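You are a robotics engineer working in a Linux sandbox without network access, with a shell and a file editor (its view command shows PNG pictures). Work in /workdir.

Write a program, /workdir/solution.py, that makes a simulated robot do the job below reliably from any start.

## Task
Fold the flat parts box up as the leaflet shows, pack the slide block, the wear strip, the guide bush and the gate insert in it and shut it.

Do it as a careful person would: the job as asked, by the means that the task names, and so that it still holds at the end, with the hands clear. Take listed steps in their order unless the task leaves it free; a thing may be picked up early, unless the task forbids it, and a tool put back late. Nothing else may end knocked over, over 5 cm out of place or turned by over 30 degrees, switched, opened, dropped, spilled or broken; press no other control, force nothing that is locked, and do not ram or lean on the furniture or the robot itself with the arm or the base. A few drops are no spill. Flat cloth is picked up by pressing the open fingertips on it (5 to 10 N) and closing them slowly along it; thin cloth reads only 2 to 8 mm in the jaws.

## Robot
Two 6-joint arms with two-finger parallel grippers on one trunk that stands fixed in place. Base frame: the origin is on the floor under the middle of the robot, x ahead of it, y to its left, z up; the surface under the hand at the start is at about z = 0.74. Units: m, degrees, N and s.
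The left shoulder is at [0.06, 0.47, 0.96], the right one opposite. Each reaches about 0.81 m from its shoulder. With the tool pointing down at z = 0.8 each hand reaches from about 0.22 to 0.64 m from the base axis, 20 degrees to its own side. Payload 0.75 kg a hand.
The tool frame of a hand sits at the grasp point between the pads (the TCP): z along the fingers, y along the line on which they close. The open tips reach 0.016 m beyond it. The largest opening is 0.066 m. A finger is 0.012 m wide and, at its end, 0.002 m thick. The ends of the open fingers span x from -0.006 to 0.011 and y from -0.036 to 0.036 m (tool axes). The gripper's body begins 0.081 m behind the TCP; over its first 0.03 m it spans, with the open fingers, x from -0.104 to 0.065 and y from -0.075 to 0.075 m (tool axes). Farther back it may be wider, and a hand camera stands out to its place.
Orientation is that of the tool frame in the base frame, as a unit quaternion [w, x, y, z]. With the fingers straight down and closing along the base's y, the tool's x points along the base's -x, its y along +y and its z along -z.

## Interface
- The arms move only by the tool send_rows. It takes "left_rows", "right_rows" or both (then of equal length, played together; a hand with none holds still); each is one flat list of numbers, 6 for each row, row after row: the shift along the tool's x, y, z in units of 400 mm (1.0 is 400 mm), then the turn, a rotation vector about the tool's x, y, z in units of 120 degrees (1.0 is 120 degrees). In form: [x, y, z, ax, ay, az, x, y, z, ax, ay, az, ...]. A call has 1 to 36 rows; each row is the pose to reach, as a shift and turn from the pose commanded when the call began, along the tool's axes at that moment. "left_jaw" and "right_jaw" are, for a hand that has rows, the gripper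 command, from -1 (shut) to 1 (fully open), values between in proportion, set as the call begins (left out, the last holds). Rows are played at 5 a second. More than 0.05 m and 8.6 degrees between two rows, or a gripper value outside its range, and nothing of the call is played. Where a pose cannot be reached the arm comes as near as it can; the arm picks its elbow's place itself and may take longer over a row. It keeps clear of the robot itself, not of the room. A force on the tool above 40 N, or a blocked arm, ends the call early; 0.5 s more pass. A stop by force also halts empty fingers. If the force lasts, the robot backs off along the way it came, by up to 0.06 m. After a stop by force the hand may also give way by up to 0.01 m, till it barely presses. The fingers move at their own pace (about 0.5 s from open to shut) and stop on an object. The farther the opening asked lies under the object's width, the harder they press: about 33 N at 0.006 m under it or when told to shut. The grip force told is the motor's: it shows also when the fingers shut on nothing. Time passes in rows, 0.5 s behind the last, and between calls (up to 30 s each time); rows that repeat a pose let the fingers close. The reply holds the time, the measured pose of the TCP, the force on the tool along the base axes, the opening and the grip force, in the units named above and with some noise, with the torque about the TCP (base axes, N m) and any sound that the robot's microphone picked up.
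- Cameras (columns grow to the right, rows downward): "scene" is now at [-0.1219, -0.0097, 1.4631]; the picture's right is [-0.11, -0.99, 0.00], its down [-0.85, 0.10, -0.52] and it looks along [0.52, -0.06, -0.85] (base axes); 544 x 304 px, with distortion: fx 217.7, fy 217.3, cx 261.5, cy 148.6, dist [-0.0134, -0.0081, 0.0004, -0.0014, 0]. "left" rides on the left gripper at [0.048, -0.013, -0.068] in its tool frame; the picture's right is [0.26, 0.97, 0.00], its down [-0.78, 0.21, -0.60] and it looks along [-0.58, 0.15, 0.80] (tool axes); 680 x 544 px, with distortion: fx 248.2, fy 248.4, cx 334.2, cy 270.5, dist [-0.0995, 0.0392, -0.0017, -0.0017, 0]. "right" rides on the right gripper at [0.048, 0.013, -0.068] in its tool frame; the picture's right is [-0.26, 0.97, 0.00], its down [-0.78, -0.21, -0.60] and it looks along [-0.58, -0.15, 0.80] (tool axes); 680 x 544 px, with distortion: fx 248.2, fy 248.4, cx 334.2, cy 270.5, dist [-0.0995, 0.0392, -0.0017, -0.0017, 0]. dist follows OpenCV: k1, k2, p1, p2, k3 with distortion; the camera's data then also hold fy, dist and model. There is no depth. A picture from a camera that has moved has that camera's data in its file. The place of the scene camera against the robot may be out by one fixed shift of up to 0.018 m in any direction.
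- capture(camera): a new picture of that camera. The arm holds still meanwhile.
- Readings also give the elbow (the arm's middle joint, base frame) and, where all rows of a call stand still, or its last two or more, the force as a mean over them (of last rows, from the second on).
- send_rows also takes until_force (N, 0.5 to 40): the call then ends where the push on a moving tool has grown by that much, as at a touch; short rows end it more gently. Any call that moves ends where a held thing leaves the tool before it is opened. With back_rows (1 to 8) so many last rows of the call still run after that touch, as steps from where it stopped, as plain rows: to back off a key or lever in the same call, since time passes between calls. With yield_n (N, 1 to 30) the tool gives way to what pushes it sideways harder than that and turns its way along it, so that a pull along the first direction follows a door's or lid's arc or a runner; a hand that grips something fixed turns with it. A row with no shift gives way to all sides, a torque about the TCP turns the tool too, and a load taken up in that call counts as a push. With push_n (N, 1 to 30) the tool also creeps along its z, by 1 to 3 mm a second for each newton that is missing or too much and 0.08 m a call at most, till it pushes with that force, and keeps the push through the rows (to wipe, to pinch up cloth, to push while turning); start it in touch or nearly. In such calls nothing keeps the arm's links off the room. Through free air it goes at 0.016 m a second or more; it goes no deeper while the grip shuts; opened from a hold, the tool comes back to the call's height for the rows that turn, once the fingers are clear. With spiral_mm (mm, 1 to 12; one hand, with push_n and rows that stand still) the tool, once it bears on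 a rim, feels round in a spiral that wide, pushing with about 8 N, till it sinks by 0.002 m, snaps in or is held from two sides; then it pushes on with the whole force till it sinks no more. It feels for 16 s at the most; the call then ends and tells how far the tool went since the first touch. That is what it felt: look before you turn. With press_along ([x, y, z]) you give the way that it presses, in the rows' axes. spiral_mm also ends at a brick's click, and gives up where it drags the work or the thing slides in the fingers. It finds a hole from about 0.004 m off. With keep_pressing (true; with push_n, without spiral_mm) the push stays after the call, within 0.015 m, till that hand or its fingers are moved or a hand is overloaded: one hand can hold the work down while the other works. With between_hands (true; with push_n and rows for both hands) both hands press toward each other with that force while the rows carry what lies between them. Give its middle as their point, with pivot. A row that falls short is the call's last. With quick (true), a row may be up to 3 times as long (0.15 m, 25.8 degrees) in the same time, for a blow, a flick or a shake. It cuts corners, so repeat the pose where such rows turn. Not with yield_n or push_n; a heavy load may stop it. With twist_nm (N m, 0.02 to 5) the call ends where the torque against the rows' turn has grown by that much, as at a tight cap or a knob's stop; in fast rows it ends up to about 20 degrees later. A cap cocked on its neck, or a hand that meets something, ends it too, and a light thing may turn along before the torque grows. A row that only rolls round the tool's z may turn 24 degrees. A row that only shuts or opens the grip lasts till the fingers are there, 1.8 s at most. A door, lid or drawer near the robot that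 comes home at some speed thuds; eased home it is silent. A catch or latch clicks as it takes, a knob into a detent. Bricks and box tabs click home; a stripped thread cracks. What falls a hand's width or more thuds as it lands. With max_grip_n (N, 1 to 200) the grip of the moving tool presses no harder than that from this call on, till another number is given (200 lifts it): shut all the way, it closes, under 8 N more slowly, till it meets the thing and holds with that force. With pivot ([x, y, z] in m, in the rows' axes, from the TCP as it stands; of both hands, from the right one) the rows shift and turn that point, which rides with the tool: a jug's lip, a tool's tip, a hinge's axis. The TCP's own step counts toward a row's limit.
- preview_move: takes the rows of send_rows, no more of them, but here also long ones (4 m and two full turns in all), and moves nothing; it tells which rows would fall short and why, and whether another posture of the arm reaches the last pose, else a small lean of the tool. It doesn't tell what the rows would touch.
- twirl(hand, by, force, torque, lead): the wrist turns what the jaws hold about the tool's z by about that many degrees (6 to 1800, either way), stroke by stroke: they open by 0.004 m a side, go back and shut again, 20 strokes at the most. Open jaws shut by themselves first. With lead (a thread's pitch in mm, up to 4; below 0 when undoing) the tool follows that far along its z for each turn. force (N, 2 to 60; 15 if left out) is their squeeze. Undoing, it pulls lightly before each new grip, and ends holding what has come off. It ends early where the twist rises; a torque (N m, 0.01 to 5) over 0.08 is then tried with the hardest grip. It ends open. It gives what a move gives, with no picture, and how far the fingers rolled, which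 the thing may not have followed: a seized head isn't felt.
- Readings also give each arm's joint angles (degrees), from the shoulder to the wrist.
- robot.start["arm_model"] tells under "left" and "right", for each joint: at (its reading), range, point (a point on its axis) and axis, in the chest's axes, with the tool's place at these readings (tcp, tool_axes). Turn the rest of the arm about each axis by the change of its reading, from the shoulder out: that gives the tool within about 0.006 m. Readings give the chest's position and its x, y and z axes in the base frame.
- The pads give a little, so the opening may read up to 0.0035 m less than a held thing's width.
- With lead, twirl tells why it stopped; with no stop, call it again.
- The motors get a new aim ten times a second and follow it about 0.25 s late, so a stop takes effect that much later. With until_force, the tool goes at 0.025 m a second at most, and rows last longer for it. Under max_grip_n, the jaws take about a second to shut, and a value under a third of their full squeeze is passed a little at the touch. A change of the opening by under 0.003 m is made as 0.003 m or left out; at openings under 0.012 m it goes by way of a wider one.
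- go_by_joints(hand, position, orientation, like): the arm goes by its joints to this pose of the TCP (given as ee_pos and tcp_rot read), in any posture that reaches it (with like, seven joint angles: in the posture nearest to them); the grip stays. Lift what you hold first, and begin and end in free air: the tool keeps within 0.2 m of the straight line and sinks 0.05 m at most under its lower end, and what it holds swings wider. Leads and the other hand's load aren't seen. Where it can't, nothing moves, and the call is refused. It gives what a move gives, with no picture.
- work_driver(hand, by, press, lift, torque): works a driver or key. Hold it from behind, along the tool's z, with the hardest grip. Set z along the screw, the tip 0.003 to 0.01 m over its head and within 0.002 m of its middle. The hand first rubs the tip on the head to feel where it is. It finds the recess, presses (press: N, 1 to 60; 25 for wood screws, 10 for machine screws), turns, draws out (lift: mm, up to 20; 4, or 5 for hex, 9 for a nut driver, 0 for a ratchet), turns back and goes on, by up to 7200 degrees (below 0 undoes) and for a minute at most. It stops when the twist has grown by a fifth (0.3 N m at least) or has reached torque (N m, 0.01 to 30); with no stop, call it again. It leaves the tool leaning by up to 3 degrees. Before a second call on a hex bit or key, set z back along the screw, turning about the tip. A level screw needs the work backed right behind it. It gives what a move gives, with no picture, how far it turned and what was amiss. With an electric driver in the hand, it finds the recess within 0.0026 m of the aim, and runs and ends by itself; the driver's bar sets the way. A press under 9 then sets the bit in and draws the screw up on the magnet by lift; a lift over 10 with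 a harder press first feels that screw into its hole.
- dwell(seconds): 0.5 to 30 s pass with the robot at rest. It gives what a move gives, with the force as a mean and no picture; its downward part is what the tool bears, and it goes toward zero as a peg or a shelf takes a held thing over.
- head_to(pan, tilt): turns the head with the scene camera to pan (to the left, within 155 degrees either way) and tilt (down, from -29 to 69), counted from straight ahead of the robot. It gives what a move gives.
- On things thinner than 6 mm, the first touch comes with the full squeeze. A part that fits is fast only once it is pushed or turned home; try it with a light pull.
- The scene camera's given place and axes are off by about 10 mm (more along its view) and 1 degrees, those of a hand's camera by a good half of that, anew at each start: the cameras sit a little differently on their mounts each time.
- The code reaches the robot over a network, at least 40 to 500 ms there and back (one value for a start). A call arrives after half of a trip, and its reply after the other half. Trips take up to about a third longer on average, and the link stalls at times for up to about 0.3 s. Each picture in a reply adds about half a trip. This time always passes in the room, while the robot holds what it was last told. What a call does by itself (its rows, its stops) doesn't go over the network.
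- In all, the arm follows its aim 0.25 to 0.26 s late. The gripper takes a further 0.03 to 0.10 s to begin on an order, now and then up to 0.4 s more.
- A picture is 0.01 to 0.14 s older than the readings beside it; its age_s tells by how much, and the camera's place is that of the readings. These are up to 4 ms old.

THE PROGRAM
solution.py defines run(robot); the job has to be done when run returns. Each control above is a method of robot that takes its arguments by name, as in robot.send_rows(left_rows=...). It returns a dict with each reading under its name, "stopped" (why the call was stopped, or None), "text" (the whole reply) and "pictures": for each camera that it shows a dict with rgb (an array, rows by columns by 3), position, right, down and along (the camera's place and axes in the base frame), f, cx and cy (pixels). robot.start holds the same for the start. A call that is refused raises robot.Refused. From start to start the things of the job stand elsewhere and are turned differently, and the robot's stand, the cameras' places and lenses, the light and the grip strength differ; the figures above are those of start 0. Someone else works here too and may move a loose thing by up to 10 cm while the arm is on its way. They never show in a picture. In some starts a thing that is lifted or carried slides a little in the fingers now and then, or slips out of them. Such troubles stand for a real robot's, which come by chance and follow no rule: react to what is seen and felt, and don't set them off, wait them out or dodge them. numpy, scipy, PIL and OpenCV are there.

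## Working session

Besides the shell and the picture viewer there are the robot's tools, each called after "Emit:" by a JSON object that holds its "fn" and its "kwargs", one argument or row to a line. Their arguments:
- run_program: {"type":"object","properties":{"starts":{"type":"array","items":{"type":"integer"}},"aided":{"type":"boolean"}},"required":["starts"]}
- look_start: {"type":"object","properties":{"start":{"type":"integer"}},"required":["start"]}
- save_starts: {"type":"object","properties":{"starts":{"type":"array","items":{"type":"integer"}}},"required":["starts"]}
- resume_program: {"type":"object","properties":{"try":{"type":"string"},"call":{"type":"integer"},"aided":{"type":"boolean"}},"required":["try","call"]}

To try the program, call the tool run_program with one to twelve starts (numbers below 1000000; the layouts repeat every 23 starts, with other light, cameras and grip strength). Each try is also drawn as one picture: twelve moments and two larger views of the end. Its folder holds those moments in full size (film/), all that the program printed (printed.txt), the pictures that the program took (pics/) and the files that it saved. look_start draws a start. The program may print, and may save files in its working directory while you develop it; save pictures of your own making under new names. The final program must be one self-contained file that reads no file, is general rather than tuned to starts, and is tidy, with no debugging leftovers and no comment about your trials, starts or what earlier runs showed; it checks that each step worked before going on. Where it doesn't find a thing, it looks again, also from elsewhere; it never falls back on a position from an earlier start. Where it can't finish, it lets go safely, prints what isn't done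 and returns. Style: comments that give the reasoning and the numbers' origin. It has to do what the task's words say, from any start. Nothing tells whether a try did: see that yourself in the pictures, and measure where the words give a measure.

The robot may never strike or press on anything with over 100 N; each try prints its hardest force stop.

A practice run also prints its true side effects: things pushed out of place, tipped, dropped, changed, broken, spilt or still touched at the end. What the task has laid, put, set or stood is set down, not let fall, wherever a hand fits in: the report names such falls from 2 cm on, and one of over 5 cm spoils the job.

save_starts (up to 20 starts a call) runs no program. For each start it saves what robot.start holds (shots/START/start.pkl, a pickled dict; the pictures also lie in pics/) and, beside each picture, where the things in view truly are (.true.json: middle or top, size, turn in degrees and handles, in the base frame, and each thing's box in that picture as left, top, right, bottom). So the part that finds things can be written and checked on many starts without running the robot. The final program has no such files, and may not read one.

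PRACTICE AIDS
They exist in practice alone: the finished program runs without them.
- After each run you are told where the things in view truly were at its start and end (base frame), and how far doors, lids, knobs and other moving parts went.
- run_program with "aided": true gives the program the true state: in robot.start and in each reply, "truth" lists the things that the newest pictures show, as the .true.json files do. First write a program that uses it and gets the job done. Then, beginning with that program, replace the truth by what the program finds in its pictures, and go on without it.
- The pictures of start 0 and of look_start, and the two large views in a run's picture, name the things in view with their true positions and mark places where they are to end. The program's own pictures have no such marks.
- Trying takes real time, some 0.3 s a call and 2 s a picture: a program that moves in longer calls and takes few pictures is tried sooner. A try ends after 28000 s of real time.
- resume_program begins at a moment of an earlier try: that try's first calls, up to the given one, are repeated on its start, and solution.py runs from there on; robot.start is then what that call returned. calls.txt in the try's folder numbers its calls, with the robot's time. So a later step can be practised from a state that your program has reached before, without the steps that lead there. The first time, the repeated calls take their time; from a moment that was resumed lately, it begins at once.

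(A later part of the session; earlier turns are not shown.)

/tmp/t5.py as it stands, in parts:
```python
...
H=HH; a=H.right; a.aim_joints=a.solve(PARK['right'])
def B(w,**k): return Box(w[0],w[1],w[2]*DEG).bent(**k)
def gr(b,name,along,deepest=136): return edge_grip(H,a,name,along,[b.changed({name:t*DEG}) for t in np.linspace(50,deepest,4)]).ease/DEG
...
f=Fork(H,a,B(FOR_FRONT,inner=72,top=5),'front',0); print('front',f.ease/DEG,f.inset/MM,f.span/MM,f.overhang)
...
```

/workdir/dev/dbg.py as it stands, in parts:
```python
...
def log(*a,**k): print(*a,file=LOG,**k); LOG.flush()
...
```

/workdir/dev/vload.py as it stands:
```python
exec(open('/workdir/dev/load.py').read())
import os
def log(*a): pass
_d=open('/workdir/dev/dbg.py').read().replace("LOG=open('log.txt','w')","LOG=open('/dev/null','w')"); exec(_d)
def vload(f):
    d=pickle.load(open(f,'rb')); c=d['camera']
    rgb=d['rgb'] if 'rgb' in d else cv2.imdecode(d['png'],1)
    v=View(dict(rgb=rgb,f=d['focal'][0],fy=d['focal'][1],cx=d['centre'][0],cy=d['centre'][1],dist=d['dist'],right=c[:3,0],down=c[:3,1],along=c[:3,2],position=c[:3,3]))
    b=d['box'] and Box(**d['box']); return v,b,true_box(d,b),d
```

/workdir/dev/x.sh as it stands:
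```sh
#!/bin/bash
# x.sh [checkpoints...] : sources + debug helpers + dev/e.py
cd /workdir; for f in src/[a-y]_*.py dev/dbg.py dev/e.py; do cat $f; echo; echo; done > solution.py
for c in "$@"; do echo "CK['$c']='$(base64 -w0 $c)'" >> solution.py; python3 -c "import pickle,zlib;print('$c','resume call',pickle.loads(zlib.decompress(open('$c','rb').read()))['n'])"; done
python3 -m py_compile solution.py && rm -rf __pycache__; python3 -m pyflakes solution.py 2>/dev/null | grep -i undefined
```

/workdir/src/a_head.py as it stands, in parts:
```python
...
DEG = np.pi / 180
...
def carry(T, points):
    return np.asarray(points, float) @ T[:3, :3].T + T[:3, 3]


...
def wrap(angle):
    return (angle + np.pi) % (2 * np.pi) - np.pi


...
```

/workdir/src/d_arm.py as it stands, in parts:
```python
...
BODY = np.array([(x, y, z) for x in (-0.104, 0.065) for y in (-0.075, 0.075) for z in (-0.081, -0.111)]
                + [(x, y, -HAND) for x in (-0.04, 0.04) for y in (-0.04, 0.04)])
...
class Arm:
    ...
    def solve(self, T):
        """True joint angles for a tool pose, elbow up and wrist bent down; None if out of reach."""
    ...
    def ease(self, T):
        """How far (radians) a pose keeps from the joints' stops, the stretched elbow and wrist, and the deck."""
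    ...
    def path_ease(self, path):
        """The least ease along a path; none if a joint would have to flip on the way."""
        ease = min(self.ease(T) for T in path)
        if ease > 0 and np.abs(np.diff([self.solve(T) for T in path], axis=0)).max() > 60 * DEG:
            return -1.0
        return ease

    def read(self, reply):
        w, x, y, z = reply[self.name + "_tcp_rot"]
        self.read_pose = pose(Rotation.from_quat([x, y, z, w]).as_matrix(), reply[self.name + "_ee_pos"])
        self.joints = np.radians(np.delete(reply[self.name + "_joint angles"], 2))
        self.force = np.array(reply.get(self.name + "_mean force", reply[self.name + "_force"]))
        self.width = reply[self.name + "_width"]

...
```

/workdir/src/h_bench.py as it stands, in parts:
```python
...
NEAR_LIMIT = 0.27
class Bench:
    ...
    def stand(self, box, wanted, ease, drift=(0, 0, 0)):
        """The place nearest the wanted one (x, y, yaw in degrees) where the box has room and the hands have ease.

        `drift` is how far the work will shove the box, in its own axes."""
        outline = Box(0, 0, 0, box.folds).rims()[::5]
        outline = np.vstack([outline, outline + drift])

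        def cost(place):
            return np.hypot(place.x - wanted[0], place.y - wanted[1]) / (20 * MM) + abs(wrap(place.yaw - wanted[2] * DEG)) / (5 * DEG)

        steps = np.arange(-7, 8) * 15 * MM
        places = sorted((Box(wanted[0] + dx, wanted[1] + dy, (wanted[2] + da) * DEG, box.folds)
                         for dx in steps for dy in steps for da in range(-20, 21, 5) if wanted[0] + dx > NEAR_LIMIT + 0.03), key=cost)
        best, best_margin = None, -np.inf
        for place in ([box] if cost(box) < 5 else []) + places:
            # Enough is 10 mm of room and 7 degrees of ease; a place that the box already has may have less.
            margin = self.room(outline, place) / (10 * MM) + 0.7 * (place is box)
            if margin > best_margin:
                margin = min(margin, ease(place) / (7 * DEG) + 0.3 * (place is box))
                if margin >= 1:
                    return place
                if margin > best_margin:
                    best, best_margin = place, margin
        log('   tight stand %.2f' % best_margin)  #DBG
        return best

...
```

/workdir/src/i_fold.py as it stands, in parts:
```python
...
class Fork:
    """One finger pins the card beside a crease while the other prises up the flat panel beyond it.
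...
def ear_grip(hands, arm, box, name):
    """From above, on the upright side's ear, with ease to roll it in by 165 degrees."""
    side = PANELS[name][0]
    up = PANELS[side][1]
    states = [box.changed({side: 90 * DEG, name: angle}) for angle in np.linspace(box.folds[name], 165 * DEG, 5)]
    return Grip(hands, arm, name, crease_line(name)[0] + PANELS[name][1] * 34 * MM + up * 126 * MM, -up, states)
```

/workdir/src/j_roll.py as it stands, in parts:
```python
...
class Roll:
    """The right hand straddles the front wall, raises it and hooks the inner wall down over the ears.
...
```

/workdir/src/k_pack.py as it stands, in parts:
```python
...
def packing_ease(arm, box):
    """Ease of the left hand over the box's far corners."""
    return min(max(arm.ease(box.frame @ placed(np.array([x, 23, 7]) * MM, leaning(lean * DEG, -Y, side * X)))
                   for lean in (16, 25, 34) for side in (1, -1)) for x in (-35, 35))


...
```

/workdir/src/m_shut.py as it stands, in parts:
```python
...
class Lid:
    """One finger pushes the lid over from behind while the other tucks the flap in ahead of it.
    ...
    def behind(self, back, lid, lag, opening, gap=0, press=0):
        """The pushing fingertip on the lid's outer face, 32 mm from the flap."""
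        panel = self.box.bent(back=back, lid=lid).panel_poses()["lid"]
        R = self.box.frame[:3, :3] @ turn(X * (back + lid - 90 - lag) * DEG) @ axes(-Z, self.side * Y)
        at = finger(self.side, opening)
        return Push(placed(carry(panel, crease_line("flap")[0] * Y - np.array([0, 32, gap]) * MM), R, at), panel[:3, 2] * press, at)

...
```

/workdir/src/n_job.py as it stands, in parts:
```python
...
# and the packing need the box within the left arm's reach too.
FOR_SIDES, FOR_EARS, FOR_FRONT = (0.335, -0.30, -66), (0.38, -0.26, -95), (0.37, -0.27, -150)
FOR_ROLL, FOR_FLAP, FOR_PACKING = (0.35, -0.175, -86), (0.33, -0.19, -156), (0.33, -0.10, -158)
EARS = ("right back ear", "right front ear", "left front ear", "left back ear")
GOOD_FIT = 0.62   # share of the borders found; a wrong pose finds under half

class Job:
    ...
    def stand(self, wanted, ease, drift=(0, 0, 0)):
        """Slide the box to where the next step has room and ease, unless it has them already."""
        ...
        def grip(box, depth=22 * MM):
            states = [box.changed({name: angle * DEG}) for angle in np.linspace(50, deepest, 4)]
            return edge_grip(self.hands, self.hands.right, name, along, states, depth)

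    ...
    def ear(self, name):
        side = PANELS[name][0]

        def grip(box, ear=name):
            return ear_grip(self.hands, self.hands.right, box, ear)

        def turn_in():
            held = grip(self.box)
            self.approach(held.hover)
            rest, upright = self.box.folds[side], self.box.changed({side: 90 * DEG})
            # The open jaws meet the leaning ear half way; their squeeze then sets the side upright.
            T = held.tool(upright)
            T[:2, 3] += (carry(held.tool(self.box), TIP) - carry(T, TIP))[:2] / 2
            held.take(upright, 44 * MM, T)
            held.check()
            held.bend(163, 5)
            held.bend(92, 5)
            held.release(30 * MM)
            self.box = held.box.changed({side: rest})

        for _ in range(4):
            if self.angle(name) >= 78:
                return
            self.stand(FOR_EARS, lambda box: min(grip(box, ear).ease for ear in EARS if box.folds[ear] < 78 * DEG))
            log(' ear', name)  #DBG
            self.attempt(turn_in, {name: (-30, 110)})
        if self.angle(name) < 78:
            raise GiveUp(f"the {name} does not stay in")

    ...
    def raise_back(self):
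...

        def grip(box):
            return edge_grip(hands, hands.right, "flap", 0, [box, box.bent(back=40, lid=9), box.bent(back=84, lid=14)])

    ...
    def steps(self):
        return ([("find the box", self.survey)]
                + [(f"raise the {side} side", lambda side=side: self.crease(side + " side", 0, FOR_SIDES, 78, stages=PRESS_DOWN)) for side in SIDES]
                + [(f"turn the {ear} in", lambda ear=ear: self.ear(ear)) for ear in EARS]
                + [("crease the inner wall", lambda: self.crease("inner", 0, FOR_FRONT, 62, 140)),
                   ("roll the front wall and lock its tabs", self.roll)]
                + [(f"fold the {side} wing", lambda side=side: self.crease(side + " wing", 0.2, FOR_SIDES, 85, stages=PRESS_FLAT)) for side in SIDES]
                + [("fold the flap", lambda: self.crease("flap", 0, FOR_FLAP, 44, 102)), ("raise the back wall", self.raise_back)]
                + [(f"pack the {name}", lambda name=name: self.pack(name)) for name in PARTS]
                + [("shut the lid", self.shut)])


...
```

```bash
cd /workdir; sed -i 's/max() > 60 \* DEG:/max() > 150 * DEG:/' src/d_arm.py; cat > /tmp/t6.py <<'E'
exec(open('/tmp/t5.py').read().split("for n,al")[0])
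def table(title,f,yaws,xs,ys):
    print(title,'  y:',ys)
    for yaw in yaws: print('%5d'%yaw,' || '.join(' '.join('%3.0f'%max(f((x,y,yaw)),-9) for y in ys) for x in xs),' x',xs)
table('ears',lambda w:min(ear_grip(H,a,B(w,right_side=82,left_side=82,**{e:-14 for e in EARS}),e).ease/DEG for e in EARS),(-66,-80,-95,-110,-125,-140,-155),(.36,.39,.42,.45),(-.2,-.24,-.28,-.32))
for n in ('right wing','left wing'): table(n,lambda w:min(Fork(H,a,B(w),n,.2).ease/DEG,gr(B(w),n,.2)),(-50,-58,-66,-74,-82),(.30,.32,.34),(-.22,-.26,-.30,-.34,-.38))
table('roll',lambda w:Roll(H,B(w,right_side=82,left_side=82,front=22,inner=72,**{e:84 for e in EARS})).ease()/DEG,(-70,-78,-86,-94),(.33,.345,.36,.375),(-.14,-.16,-.18,-.2))
table('lid',lambda w:Lid(H,a,B(w,flap=52,back=36)).ease/DEG,(-125,-135,-145,-158,-170),(.33,.37,.41),(-.06,-.1,-.14,-.18,-.22))
table('pack',lambda w:packing_ease(H.left,B(w))/DEG,(-125,-135,-145,-158,-170),(.30,.33,.37),(-.06,-.1,-.14,-.18))
b=B((.338,-.112,-158),flap=52,back=36); L=Lid(H,a,b)
for s in [L.start]+L.PUSH+L.DOWN: T=L.behind(*s,0).T; print(s,a.solve(T)/DEG,'%.0f'%(a.ease(T)/DEG),carry(T,BODY)[:,0].min())
E
python3 /tmp/t6.py
```

```text
ears   y: (-0.2, -0.24, -0.28, -0.32)
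  -66   2   2  -0  -4 ||   4   1  -3  -2 ||   1  -2  -4  -2 ||  -1  -4  -2  -3  x (0.36, 0.39, 0.42, 0.45)
  -80   5  -1  -0   6 ||   3  -4   2   4 ||   0  -3   3   2 ||  -9  -1   4   0  x (0.36, 0.39, 0.42, 0.45)
  -95  -7  -7  -7  -7 ||   8   8   8   1 ||   8  15   8  -1 ||  -9   7   6  -2  x (0.36, 0.39, 0.42, 0.45)
 -110  -9  -5  -9  -9 ||   3   3   3   3 ||   8  15  18  18 ||  -9   6  13  17  x (0.36, 0.39, 0.42, 0.45)
 -125  -2  -2  -2  -2 ||  -8  -8  -8  -3 ||   7   7   7   7 ||  -3   9  14  18  x (0.36, 0.39, 0.42, 0.45)
 -140  -8  -8  -8  -8 ||  -1  -9  -9  -9 ||   4   4   4   4 ||   8  13  17  19  x (0.36, 0.39, 0.42, 0.45)
 -155  -5  -5  -5  -5 ||  -4  -4  -1  -4 ||  11  11  11  11 ||   5  15  21  23  x (0.36, 0.39, 0.42, 0.45)
right wing   y: (-0.22, -0.26, -0.3, -0.34, -0.38)
  -50   3   6   9  11  12 ||  -3  -0   3   6   7 ||  -9  -9  -2  -2   0  x (0.3, 0.32, 0.34)
  -58   6  11  13  14  14 ||   2   7   8   9  10 ||  -1   0   3   4   4  x (0.3, 0.32, 0.34)
  -66   6  12  17  17  17 ||   2   9  13  13  13 ||  -1   5   8   9   8  x (0.3, 0.32, 0.34)
  -74   6  12  16  20  19 ||   2   9  14  17  16 ||  -2   5  10  13  12  x (0.3, 0.32, 0.34)
  -82   7  12  16  20  22 ||   3   9  14  17  19 ||  -3   5  10  14  16  x (0.3, 0.32, 0.34)
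left wing   y: (-0.22, -0.26, -0.3, -0.34, -0.38)
  -50  -9   5  14  20  22 ||  -9   2  12  17  19 ||  -9  -2   9  14  16  x (0.3, 0.32, 0.34)
  -58  -9  -1  10  17  22 ||  -9  -4   7  14  20 ||  -9  -9   4  12  17  x (0.3, 0.32, 0.34)
  -66  -9  -7   6  13  19 ||  -9  -9   2  11  17 ||  -9  -9  -1   8  14  x (0.3, 0.32, 0.34)
  -74  -9  -9   2  10  16 ||  -9  -9  -4   7  13 ||  -9  -9  -9   3  10  x (0.3, 0.32, 0.34)
  -82  -9  -9  -0   7  14 ||  -9  -9  -9   3  10 ||  -9  -9  -9  -3   6  x (0.3, 0.32, 0.34)
roll   y: (-0.14, -0.16, -0.18, -0.2)
  -70  -2  -1  -1  -1 ||   0   1   3  -9 ||   2   3   5   8 ||   4   5   7   7  x (0.33, 0.345, 0.36, 0.375)
  -78  -1  -1  -1  -1 ||   7   7   7  -9 ||  10  11  10   5 ||  12  12   8   1  x (0.33, 0.345, 0.36, 0.375)
  -86  -2  -2  -2  -2 ||   6   6   6  -9 ||  13   9   4  -7 ||  11   7  -0  -9  x (0.33, 0.345, 0.36, 0.375)
  -94  -4  -4  -4  -9 ||   4   4  -2  -9 ||   8   2  -9  -9 ||   4  -4  -9  -9  x (0.33, 0.345, 0.36, 0.375)
lid   y: (-0.06, -0.1, -0.14, -0.18, -0.22)
 -125  -9  -9  -8  -4  -3 ||  -9  -9  -9  -9  -9 ||  -9  -9  -9  -9  -9  x (0.33, 0.37, 0.41)
 -135   5   8   9   9   9 ||  -9  -4  -2  -3  -3 ||  -9  -9  -9  -9  -9  x (0.33, 0.37, 0.41)
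 -145  17  18  19  19  18 ||  10  11  12  12  11 ||  -0   1   2   2   1  x (0.33, 0.37, 0.41)
 -158  10  20  28  28  27 ||   3  16  24  23  22 ||  -9  10  18  18  16  x (0.33, 0.37, 0.41)
 -170   2  16  24  30  32 ||  -9  10  20  27  31 ||  -9  -2  14  22  26  x (0.33, 0.37, 0.41)
pack   y: (-0.06, -0.1, -0.14, -0.18)
 -125  13   6  -5  -9 ||  16   7  -9  -9 ||  13   4  -9  -9  x (0.3, 0.33, 0.37)
 -135  12   8   2  -9 ||  18  11   0  -9 ||  16   8  -8  -9  x (0.3, 0.33, 0.37)
 -145  14  10   6  -9 ||  17  13   5  -9 ||  15  11  -0  -9  x (0.3, 0.33, 0.37)
 -158  16  13   9  -3 ||  17  14   6  -9 ||  15  11   1  -9  x (0.3, 0.33, 0.37)
 -170  18  15   8  -7 ||  18  13   4  -9 ||  15   7  -6  -9  x (0.3, 0.33, 0.37)
(36.0, 0.0, 15) [ -0.9  42.  100.3  59.5  86.5 -55.6] 28 0.37700890192039355
(75, 12, 30) [ 24.8  16.4 106.   38.1  61.8 -16.9] 54 0.3109253104115885
(89, 28, 50) [ 38.3  18.1 101.3  26.6  56.8   2.3] 49 0.27942764533523556
(90, 55, 93) [ 36.9  24.  105.3  49.5  51.5 -17.3] 44 0.2770479372472187
(85, 83, 46) [ 64.7  48.   65.7 -22.9  89.3  47.7] 22 0.2231833444508753
(87, 83, 70) [58.3 36.6 82.  -8.7 67.6 40.1] 33 0.23538202304101485
(88, 85, 95) [50.  30.2 95.2 13.9 49.7 19.4] 40 0.25074589681401177
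(89, 93, 92) [55.  35.1 88.7  0.  56.2 33. ] 35 0.24191616054223763
```

```bash
cd /workdir; python3 - <<'E'
p='src/n_job.py'; s=open(p).read()
s=s.replace('''FOR_SIDES, FOR_EARS, FOR_FRONT = (0.335, -0.30, -66), (0.38, -0.26, -95), (0.37, -0.27, -150)
FOR_ROLL, FOR_FLAP, FOR_PACKING = (0.35, -0.175, -86), (0.33, -0.19, -156), (0.33, -0.10, -158)
EARS = ("right back ear", "right front ear", "left front ear", "left back ear")
''','''FOR_SIDES, FOR_FRONT, FOR_ROLL = (0.335, -0.30, -66), (0.37, -0.27, -150), (0.36, -0.17, -83)
FOR_WINGS, FOR_FLAP, FOR_PACKING = (0.31, -0.335, -65), (0.33, -0.19, -156), (0.33, -0.10, -155)
EARS = {"right front ear": FOR_SIDES, "left front ear": FOR_FRONT, "right back ear": FOR_FRONT, "left back ear": FOR_FRONT}
''')
s=s.replace('''        def grip(box, ear=name):
            return ear_grip(self.hands, self.hands.right, box, ear)''','''        def grip(box):
            return ear_grip(self.hands, self.hands.right, box, name)''')
s=s.replace("self.stand(FOR_EARS, lambda box: min(grip(box, ear).ease for ear in EARS if box.folds[ear] < 78 * DEG))","self.stand(EARS[name], lambda box: grip(box).ease)")
s=s.replace('0.2, FOR_SIDES, 85','0.2, FOR_WINGS, 85')
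open(p,'w').write(s)
p='src/h_bench.py'; s=open(p).read()
s=s.replace("([box] if cost(box) < 5 else [])","([box] if abs(wrap(box.yaw - wanted[2] * DEG)) < 22 * DEG else [])")
s=s.replace("wanted[0] + dx > NEAR_LIMIT + 0.03)","wanted[0] + dx > NEAR_LIMIT + 0.02)")
open(p,'w').write(s)
E
cat > dev/last.sh <<'E'
#!/bin/bash
d=$(ls -d /workdir/runs/* | tail -1); n=$(basename $d | cut -d_ -f1)
for d in /workdir/runs/${n}_*; do echo "=== $d"; cat $d/log.txt; tail -8 $d/printed.txt; done
E
dev/x.sh
```

```text
(no output)
```

Emit:
{"fn": "run_program", "kwargs": {
  "starts": [0,2,8],
  "aided": true
}}

```text
start 0: the program ran to its end; ended at 446 s after 270 calls; force stops 1, the hardest at 40 N; side effects: none; picture: runs/070_start0/film.png
truly, at the start (base frame, m): flat parts box middle [0.352, -0.146, 0.741], turned -98.0 degrees; slide block middle [0.473, 0.059, 0.761], turned 160.0 degrees; flat parts box inside top [0.354, -0.146, 0.743], turned -98.0 degrees; wear strip middle [0.417, 0.172, 0.76], turned 160.0 degrees; guide bush middle [0.387, 0.091, 0.761], turned 160.0 degrees; gate insert middle [0.503, 0.14, 0.76], turned 160.0 degrees; flat parts box right side middle [0.336, -0.261, 0.741], turned to 0.0 degrees (shut 90.0, open 0.0); flat parts box back wall middle [0.448, -0.159, 0.741], turned to -0.0 degrees (shut 90.0, open 0.0); flat parts box right back ear middle [0.431, -0.274, 0.741], turned to 0.0 degrees (shut 90.0, open 0.0); flat parts box front wall middle [0.257, -0.132, 0.741], turned to -0.0 degrees (shut 90.0, open 0.0); flat parts box right front ear middle [0.239, -0.247, 0.741], turned to -0.0 degrees (shut 90.0, open 0.0); grey kit board middle [0.449, 0.123, 0.746], turned 160.0 degrees; flat parts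 box wall top middle [0.23, -0.128, 0.741], turned to -0.0 degrees (shut 90.0, open 0.0); flat parts box left side middle [0.369, -0.031, 0.741], turned to 0.0 degrees (shut 90.0, open 0.0); flat parts box lid middle [0.538, -0.172, 0.741], turned to 0.0 degrees (shut 90.0, open 0.0); flat parts box right lid wing middle [0.526, -0.277, 0.741], turned to 0.0 degrees (shut 90.0, open 0.0)
truly, at the end (base frame, m): flat parts box middle [0.369, -0.332, 0.741], turned -75.0 degrees; slide block middle [0.473, 0.059, 0.761], turned 160.0 degrees; flat parts box inside top [0.371, -0.331, 0.743], turned -75.0 degrees; wear strip middle [0.417, 0.172, 0.76], turned 160.0 degrees; guide bush middle [0.387, 0.091, 0.761], turned 160.0 degrees; gate insert middle [0.503, 0.14, 0.76], turned 160.0 degrees; flat parts box right front ear middle [0.318, -0.415, 0.77], turned to 82.8 degrees (shut 90.0, open 0.0); flat parts box right side middle [0.395, -0.424, 0.766], turned to 81.2 degrees (shut 90.0, open 0.0); flat parts box front wall middle [0.277, -0.357, 0.742], turned to 0.1 degrees (shut 90.0, open 0.0); flat parts box wall top middle [0.25, -0.364, 0.742], turned to -0.0 degrees (shut 90.0, open 0.0); flat parts box inner wall middle [0.223, -0.372, 0.742], turned to -0.0 degrees (shut 90.0, open 0.0); flat parts box right back ear middle [0.487, -0.399, 0.766], turned to -2.4 degrees (shut 90.0, open 0.0); flat parts box left front ear middle [0.25, -0.262, 0.765], turned to -9.5 degrees (shut 90.0, open 0.0); flat parts box left side middle [0.345, -0.241, 0.766], turned to 83.4 degrees (shut 90.0, open 0.0); flat parts box back wall middle [0.462, -0.306, 0.741], turned to 0.0 degrees (shut 90.0, open 0.0); flat parts box left back ear middle [0.435, -0.211, 0.765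], turned to -9.7 degrees (shut 90.0, open 0.0)
truly, parts that move: flat parts box right side turns from 90 (shut) to 0 (open) degrees: 0 at the start, 0 to 143 on the way, 81.2 at the end; flat parts box back wall turns from 90 (shut) to 0 (open) degrees: -0 at the start, -0.3 to 0.1 on the way, 0 at the end; flat parts box right back ear turns from 90 (shut) to 0 (open) degrees: 0 at the start, -15.7 to 0.3 on the way, -2.4 at the end; flat parts box front wall turns from 90 (shut) to 0 (open) degrees: -0 at the start, -0 to 0.5 on the way, 0.1 at the end; flat parts box right front ear turns from 90 (shut) to 0 (open) degrees: -0 at the start, -15.4 to 157.5 on the way, 82.8 at the end; flat parts box wall top turns from 90 (shut) to 0 (open) degrees: -0 at the start, -0 to -0 on the way, -0 at the end; flat parts box left side turns from 90 (shut) to 0 (open) degrees: 0 at the start, 0 to 147.9 on the way, 83.4 at the end; flat parts box lid turns from 90 (shut) to 0 (open) degrees: 0 at the start, -0.1 to 0.1 on the way, 0 at the end
mishap: stopped in row 6 (right hand): the held thing left the tool; the commanded pose is now the measured one
mishap: stopped in row 10 (right hand): the held thing left the tool; the commanded pose is now the measured one
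Stopped: the right hand finds no place to look from. Not done: turn the left front ear in; turn the right back ear in; turn the left back ear in; crease the inner wall; roll the front wall and lock its tabs; fold the right wing; fold the left wing; fold the flap; raise the back wall; pack the slide block; pack the wear strip; pack the guide bush; pack the gate insert; shut the lid.

start 2: the program ran to its end; ended at 151 s after 108 calls; force stops 0; side effects: none; picture: runs/070_start2/film.png
truly, at the start (base frame, m): flat parts box middle [0.43, -0.099, 0.741], turned 174.0 degrees; slide block middle [0.47, 0.193, 0.761], turned -179.0 degrees; flat parts box inside top [0.43, -0.101, 0.743], turned 174.0 degrees; wear strip middle [0.376, 0.278, 0.76], turned -179.0 degrees; guide bush middle [0.378, 0.191, 0.761], turned -179.0 degrees; gate insert middle [0.468, 0.28, 0.76], turned -179.0 degrees; grey kit board middle [0.424, 0.244, 0.746], turned -179.0 degrees; flat parts box right side middle [0.315, -0.087, 0.741], turned to 0.0 degrees (shut 90.0, open 0.0); flat parts box right front ear middle [0.326, 0.01, 0.741], turned to -0.0 degrees (shut 90.0, open 0.0); flat parts box inner wall middle [0.447, 0.051, 0.741], turned to -0.0 degrees (shut 90.0, open 0.0); flat parts box right back ear middle [0.305, -0.182, 0.741], turned to 0.0 degrees (shut 90.0, open 0.0); flat parts box wall top middle [0.444, 0.024, 0.741], turned to -0.0 degrees (shut 90.0, open 0.0); flat parts box front wall middle [0.441, -0.004, 0.741], turned to -0.0 degrees (shut 90.0, open 0.0); flat parts box back wall middle [0.42, -0.195, 0.741], turned to -0.0 degrees (shut 90.0, open 0.0); flat parts box right lid wing middle [0.304, -0.277, 0.741],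 turned to 0.0 degrees (shut 90.0, open 0.0); flat parts box lid middle [0.41, -0.286, 0.741], turned to 0.0 degrees (shut 90.0, open 0.0)
truly, at the end (base frame, m): flat parts box middle [0.388, -0.241, 0.741], turned -166.0 degrees; slide block middle [0.47, 0.193, 0.761], turned -179.0 degrees; flat parts box inside top [0.389, -0.242, 0.743], turned -166.0 degrees; wear strip middle [0.376, 0.278, 0.76], turned -179.0 degrees; guide bush middle [0.378, 0.191, 0.761], turned -179.0 degrees; gate insert middle [0.468, 0.28, 0.76], turned -179.0 degrees; flat parts box right lid wing middle [0.332, -0.451, 0.742], turned to 0.0 degrees (shut 90.0, open 0.0); flat parts box right back ear middle [0.299, -0.362, 0.742], turned to 0.1 degrees (shut 90.0, open 0.0); flat parts box lid middle [0.434, -0.422, 0.741], turned to -0.0 degrees (shut 90.0, open 0.0); flat parts box back wall middle [0.412, -0.334, 0.741], turned to 0.0 degrees (shut 90.0, open 0.0); grey kit board middle [0.424, 0.244, 0.746], turned -179.0 degrees; flat parts box right side middle [0.276, -0.269, 0.742], turned to 0.1 degrees (shut 90.0, open 0.0); flat parts box lid flap middle [0.455, -0.506, 0.741], turned to 0.0 degrees (shut 90.0, open 0.0); flat parts box left lid wing middle [0.537, -0.399, 0.742], turned to 0.1 degrees (shut 90.0, open 0.0); flat parts box left back ear middle [0.524, -0.305, 0.742], turned to 0.2 degrees (shut 90.0, open 0.0); flat parts box right front ear middle [0.252, -0.174, 0.742], turned to -0.0 degrees (shut 90.0, open 0.0)
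truly, parts that move: flat parts box right side turns from 90 (shut) to 0 (open) degrees: 0 at the start, 0 to 0.1 on the way, 0.1 at the end; flat parts box right front ear turns from 90 (shut) to 0 (open) degrees: -0 at the start, -0 to -0 on the way, -0 at the end; flat parts box inner wall turns from 90 (shut) to 0 (open) degrees: -0 at the start, -0 to -0 on the way, 0 at the end; flat parts box right back ear turns from 90 (shut) to 0 (open) degrees: 0 at the start, 0 to 0.1 on the way, 0.1 at the end; flat parts box wall top turns from 90 (shut) to 0 (open) degrees: -0 at the start, -0 to -0 on the way, 0 at the end; flat parts box front wall turns from 90 (shut) to 0 (open) degrees: -0 at the start, -0 to -0 on the way, 0 at the end; flat parts box back wall turns from 90 (shut) to 0 (open) degrees: -0 at the start, -0 to -0 on the way, 0 at the end; flat parts box right lid wing turns from 90 (shut) to 0 (open) degrees: 0 at the start, 0 to 0 on the way, 0 at the end
Stopped: the box cannot be made out. Not done: raise the right side; raise the left side; turn the right front ear in; turn the left front ear in; turn the right back ear in; turn the left back ear in; crease the inner wall; roll the front wall and lock its tabs; fold the right wing; fold the left wing; fold the flap; raise the back wall; pack the slide block; pack the wear strip; pack the guide bush; pack the gate insert; shut the lid.

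start 8: the program ran to its end; ended at 195 s after 108 calls; force stops 0; side effects: none; picture: runs/070_start8/film.png
truly, at the start (base frame, m): flat parts box middle [0.445, -0.307, 0.741], turned -167.0 degrees; slide block middle [0.335, 0.089, 0.761], turned 17.0 degrees; flat parts box inside top [0.446, -0.308, 0.743], turned -167.0 degrees; wear strip middle [0.448, 0.032, 0.76], turned 17.0 degrees; guide bush middle [0.423, 0.115, 0.761], turned 17.0 degrees; gate insert middle [0.36, 0.006, 0.76], turned 17.0 degrees; flat parts box right front ear middle [0.31, -0.238, 0.741], turned to -0.0 degrees (shut 90.0, open 0.0); flat parts box front wall middle [0.423, -0.213, 0.741], turned to -0.0 degrees (shut 90.0, open 0.0); flat parts box wall top middle [0.417, -0.186, 0.741], turned to -0.0 degrees (shut 90.0, open 0.0); flat parts box inner wall middle [0.411, -0.159, 0.741], turned to -0.0 degrees (shut 90.0, open 0.0); flat parts box right side middle [0.332, -0.333, 0.741], turned to 0.0 degrees (shut 90.0, open 0.0); grey kit board middle [0.393, 0.052, 0.746], turned 17.0 degrees; flat parts box left front ear middle [0.536, -0.185, 0.741], turned to -0.0 degrees (shut 90.0, open 0.0); flat parts box left side middle [0.558, -0.28, 0.741], turned to 0.0 degrees (shut 90.0, open 0.0); flat parts box right back ear middle [0.354, -0.426, 0.741], turned to 0.0 degrees (shut 90.0, open 0.0); flat parts box back wall middle [0.467, -0.4, 0.741], turned to -0.0 degrees (shut 90.0, open 0.0)
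truly, at the end (base frame, m): flat parts box middle [0.365, -0.295, 0.741], turned -156.0 degrees; slide block middle [0.335, 0.089, 0.761], turned 17.0 degrees; flat parts box inside top [0.366, -0.297, 0.743], turned -156.0 degrees; wear strip middle [0.448, 0.032, 0.76], turned 17.0 degrees; guide bush middle [0.423, 0.115, 0.761], turned 17.0 degrees; gate insert middle [0.36, 0.006, 0.76], turned 17.0 degrees; flat parts box right back ear middle [0.297, -0.43, 0.742], turned to 0.2 degrees (shut 90.0, open 0.0); flat parts box right side middle [0.259, -0.342, 0.742], turned to 0.2 degrees (shut 90.0, open 0.0); flat parts box back wall middle [0.404, -0.383, 0.741], turned to 0.0 degrees (shut 90.0, open 0.0); flat parts box right lid wing middle [0.345, -0.512, 0.742], turned to 0.3 degrees (shut 90.0, open 0.0); flat parts box lid middle [0.441, -0.466, 0.741], turned to -0.0 degrees (shut 90.0, open 0.0); flat parts box right front ear middle [0.219, -0.253, 0.742], turned to 0.0 degrees (shut 90.0, open 0.0); flat parts box front wall middle [0.326, -0.207, 0.742], turned to 0.0 degrees (shut 90.0, open 0.0); flat parts box left back ear middle [0.51, -0.336, 0.742], turned to 0.2 degrees (shut 90.0, open 0.0); flat parts box lid flap middle [0.475, -0.545, 0.741], turned to 0.0 degrees (shut 90.0, open 0.0); flat parts box left lid wing middle [0.538, -0.426, 0.742], turned to 0.1 degrees (shut 90.0, open 0.0)
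truly, parts that move: flat parts box right front ear turns from 90 (shut) to 0 (open) degrees: -0 at the start, -0 to -0 on the way, 0 at the end; flat parts box front wall turns from 90 (shut) to 0 (open) degrees: -0 at the start, -0 to -0 on the way, 0 at the end; flat parts box wall top turns from 90 (shut) to 0 (open) degrees: -0 at the start, -0 to -0 on the way, 0 at the end; flat parts box inner wall turns from 90 (shut) to 0 (open) degrees: -0 at the start, -0 to -0 on the way, 0 at the end; flat parts box right side turns from 90 (shut) to 0 (open) degrees: 0 at the start, 0 to 0.2 on the way, 0.2 at the end; flat parts box left front ear turns from 90 (shut) to 0 (open) degrees: -0 at the start, -0 to -0 on the way, 0 at the end; flat parts box left side turns from 90 (shut) to 0 (open) degrees: 0 at the start, 0 to 0.3 on the way, 0.3 at the end; flat parts box right back ear turns from 90 (shut) to 0 (open) degrees: 0 at the start, 0 to 0.2 on the way, 0.2 at the end
Stopped: the box cannot be made out. Not done: raise the right side; raise the left side; turn the right front ear in; turn the left front ear in; turn the right back ear in; turn the left back ear in; crease the inner wall; roll the front wall and lock its tabs; fold the right wing; fold the left wing; fold the flap; raise the back wall; pack the slide block; pack the wear strip; pack the guide bush; pack the gate insert; shut the lid.
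```

```bash
cd /workdir; dev/last.sh | grep -v '^    \.' | cut -c1-200 | head -150
```

```text
=== /workdir/runs/070_start0
STEP 0 find the box call 0 t=0 real 0
   search 0.81
0.89 0.99 0.97 0.99 0.98 0.91 0.99 0.94 0.89 right zero [ 0.  -0.   0.   0.3  1.6  0.4] mount [-5.  -3.5  5.9] [-0.2  0.4  0.5] finger px 0.15 box 346.1 -145.7 -97.86
0.94 0.97 0.87 0.89 0.91 1.00 0.98 0.96 0.94 left zero [ 1.3  0.5 -0.4 -4.6  2.1  0.1] mount [ 1.7 -1.2 -1.1] [-0.7  0.1 -0.5] finger px 0.20 box 345.3 -143.8 -97.99
   search 0.81
OFF [-6.7  2.2  0. ] scene err [ 33.3 105.4 -19.2] [ 4.1 -2.1  0.7]
  seen 67 fit 0.96 err 1 -1 0   | [345.3 -143.8 y-98.0]
STEP 1 raise the right side call 68 t=109 real 137
 slide to [335.0 -300.0 y-66.0] 
   route room 29 of 15
  seen 71 fit 0.96 err 0 -1 0   | [345.3 -143.8 y-98.0]
   route room 29 of 15
  seen 81 fit 0.57 err -1 1 1   | [338.3 -277.8 y-83.0]
  seen 84 fit 0.99 err 1 -0 1   | [338.3 -277.8 y-83.0]
 pump right side
  seen 87 fit 0.98 err 0 -0 0   | [338.3 -277.8 y-83.0]
  seen 106 fit 0.96 doubt 1.0 err 0 -2 1   | [337.3 -241.8 y-89.0] RS=26
 slide to [335.0 -300.0 y-66.0] RS
   route room 29 of 15
  seen 109 fit 0.96 err 0 -1 1   | [337.3 -241.8 y-89.0]
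   route room 29 of 15
  seen 117 fit 0.95 err -0 -0 0   | [342.3 -286.8 y-84.0]
 bend right side
  seen 120 fit 0.94 err -0 -0 0   | [342.3 -286.8 y-84.0]
   grip 8.8 [ 0.1 -0.4  0.3]   risen 2.1 [-0.2 -2.2 -1.1]
   STOP stops so far: 1, the hardest at 40 N / stopped in row 3 (right hand): the force on the tool passed its limit at 40 N (the readings are from after the stop); the commanded pose is now the measu
   flatten 13 [354 -301 741 y-85 t0] RS=143 RBE=-16 RFE=-15 [0.3 0.6 3.9] [0. 0. 0.]
   STOP stops so far: 1, the hardest at 40 N / stopped in row 6 (right hand): the held thing left the tool; the commanded pose is now the measured one
  MISHAP stopped in row 6 (right hand): the held thing left the tool; the commanded pose is now the measured one
  seen 144 fit 0.95 doubt 0.8 err 0 -1 0   | [349.3 -276.8 y-85.0] RS=81 RBE=-2 RFE=-2
STEP 2 raise the left side call 144 t=233 real 324
 pump left side
  seen 147 fit 0.95 err -0 -1 0   | [349.3 -276.8 y-85.0]
  seen 166 fit 0.94 doubt 0.9 err -1 -0 0   | [361.3 -315.8 y-81.0] RS=80 LS=18 RBE=-2 RFE=-2
 slide to [335.0 -300.0 y-66.0] RS
   route room -4 of -4
  seen 169 fit 0.91 err -0 -1 0   | [361.3 -315.8 y-81.0]
   route room -5 of -5
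  seen 180 fit 0.89 err -0 -1 -0   | [341.3 -301.8 y-78.0]
 bend left side
  seen 183 fit 0.87 err -1 -1 -0   | [341.3 -301.8 y-78.0]
   grip 5.6 [-0.1  0.3  0.1]   risen 3.5 [-1.7  2.3 -0.4]
   STOP stops so far: 1, the hardest at 40 N / stopped in row 10 (right hand): the held thing left the tool; the commanded pose is now the measured one
  MISHAP stopped in row 10 (right hand): the held thing left the tool; the commanded pose is now the measured one
  seen 197 fit 0.17 doubt 8.0 err -11 32 -9 LS+64 LFE+3 LBE-20 WRONG | [359.3 -333.8 y-72.0] RS=80 LS=24 RBE=-2 RFE=-2
  seen 200 fit 0.19 doubt 2.8 err -9 28 -8 LS+82 WRONG | [359.3 -333.8 y-72.0] RS=80 LS=24 RBE=-2 RFE=-2
   search 0.71
  seen 211 fit 0.89 doubt 0.7 err 1 1 0   | [359.3 -333.8 y-72.0] RS=80 LS=24 RBE=-2 RFE=-2
 bend left side
  seen 214 fit 0.86 err 0 0 0 RS+3  | [359.3 -333.8 y-72.0]
   grip 8.0 [0.5 0.  0. ]   risen 2.1 [-3.2  2.9 -2.3]
   flatten 13 [366 -323 741 y-71 t0] RS=80 LS=148 RBE=-2 LBE=-24 RFE=-2 LFE=-24 [-1.   7.8 25.2] [0.9 2.3 1.4]
  seen 236 fit 0.92 doubt 1.4 err 1 1 -0   | [363.3 -327.8 y-70.0] RS=80 LS=84 RBE=-2 LBE=-10 RFE=-2 LFE=-10
STEP 3 turn the right front ear in call 236 t=380 real 580
 ear right front ear
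  seen 239 fit 0.92 err 1 -1 -0   | [363.3 -327.8 y-70.0]
   grip 1.8 [2.1 0.1 0.6]  seen 253 fit 0.94 doubt 0.4 err 1 -1 1   | [365.3 -330.8 y-72.0] RS=82 LS=84 RBE=-2 LBE=-10 RFE=83 LFE=-10
STEP 4 turn the left front ear in call 253 t=411 real 627
 slide to [370.0 -270.0 y-150.0] R
   route room -5 of -5
  seen 256 fit 0.93 err 1 -1 0   | [365.3 -330.8 y-72.0]
   route room -6 of -6
  seen 264 fit 0.06 err 22 43 -79  WRONG | [362.3 -329.8 y-75.0] RS=81 LS=83 RBE=-2 LBE=-10 RFE=83 LFE=-10
  seen 267 fit 0.12 err 37 38 -87  WRONG | [362.3 -329.8 y-75.0] RS=81 LS=83 RBE=-2 LBE=-10 RFE=83 LFE=-10
   search 0.51
GAVE UP turn the left front ear in the right hand finds no place to look from
END FAILED t=444 real 682 [369 -332 741 y-75 t0] RS=81 LS=83 RBE=-2 LBE=-10 RFE=83 LFE=-10
mishap: stopped in row 6 (right hand): the held thing left the tool; the commanded pose is now the measured one
mishap: stopped in row 10 (right hand): the held thing left the tool; the commanded pose is now the measured one
Stopped: the right hand finds no place to look from. Not done: turn the left front ear in; turn the right back ear in; turn the left back ear in; crease the inner wall; roll the front wall and lock it
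=== /workdir/runs/070_start2
STEP 0 find the box call 0 t=0 real 0
   search 0.92
0.99 0.98 0.94 0.92 1.00 0.93 0.98 1.00 0.96 right zero [-0.   0.1 -0.1  0.9  2.5  1. ] mount [ 5.3  4.5 13.3] [-0.2  0.2  0.6] finger px 0.25 box 420.4 -97.3 173.81
0.94 0.80 0.90 0.94 0.90 0.93 0.92 0.95 0.96 left zero [ 1.6  0.4 -0.4 -3.3  0.5 -2.1] mount [ 2.7  0.3 -0.2] [-0.1  0.6  0. ] finger px 0.21 box 424.0 -100.6 173.23
   search 0.91
OFF [-6.  -1.6  0. ] scene err [ -5.8  27.2 -14. ] [ 1.   0.1 -0.2]
  seen 67 fit 0.98 err -0 -1 -1   | [424.0 -100.6 y174.0]
STEP 1 raise the right side call 68 t=97 real 128
 slide to [335.0 -300.0 y-66.0] 
   route room 29 of 15
  seen 71 fit 0.98 err 0 -1 -1   | [424.0 -100.6 y174.0]
   route room 29 of 15
  seen 81 fit 0.13 err -23 -36 91  WRONG | [382.0 -242.6 y-166.0] 
  seen 84 fit 0.04 err -55 -18 114  WRONG | [382.0 -242.6 y-166.0] 
   search 0.51
  seen 95 fit 0.10 err 13 -109 166  WRONG | [382.0 -242.6 y-166.0] 
   search 0.74
  seen 106 fit 0.16 err 24 -118 177  WRONG | [382.0 -242.6 y-166.0] 
GAVE UP raise the right side the box cannot be made out
END FAILED t=151 real 208 [388 -241 741 y-166 t0]
Stopped: the box cannot be made out. Not done: raise the right side; raise the left side; turn the right front ear in; turn the left front ear in; turn the right back ear in; turn the left back ear in
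=== /workdir/runs/070_start8
STEP 0 find the box call 0 t=0 real 0
   search 0.88
0.96 0.94 0.90 0.99 0.99 0.94 0.99 0.93 0.88 right zero [ 0.   0.2  0.  -4.9  0.7 -1.1] mount [0.2 0.2 0.4] [ 0.3 -0.3  0.4] finger px 0.17 box 445.7 -320.0 -168.13
1.00 0.94 0.95 0.91 0.96 0.94 0.98 0.96 0.90 left zero [ 0.7  0.4 -0.5  0.9 -2.9  2.1] mount [-7.  -0.1 -5.7] [-0.7  0.7 -0.3] finger px 0.21 box 443.3 -313.6 -167.48
   search 0.88
OFF [-1.7 -6.6  0. ] scene err [ 4.3 17.6 -9. ] [1.2 0.5 0.7]
  seen 67 fit 0.98 err 0 -2 -0   | [443.3 -313.6 y-167.0]
STEP 1 raise the right side call 68 t=122 real 149
 slide to [335.0 -300.0 y-66.0] 
   route room 29 of 15
  seen 71 fit 0.98 err 0 -1 -0   | [443.3 -313.6 y-167.0]
   route room 29 of 15
  seen 81 fit 0.12 err -43 21 88  WRONG | [363.3 -301.6 y-156.0] 
  seen 84 fit 0.14 err 16 45 91  WRONG | [363.3 -301.6 y-156.0] 
   search 0.40
  seen 95 fit 0.06 err 63 -97 145  WRONG | [363.3 -301.6 y-156.0] 
   search 0.76
  seen 106 fit 0.16 err 45 -112 177  WRONG | [363.3 -301.6 y-156.0] 
GAVE UP raise the right side the box cannot be made out
END FAILED t=194 real 239 [365 -295 741 y-156 t0]
Stopped: the box cannot be made out. Not done: raise the right side; raise the left side; turn the right front ear in; turn the left front ear in; turn the right back ear in; turn the left back ear in
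```

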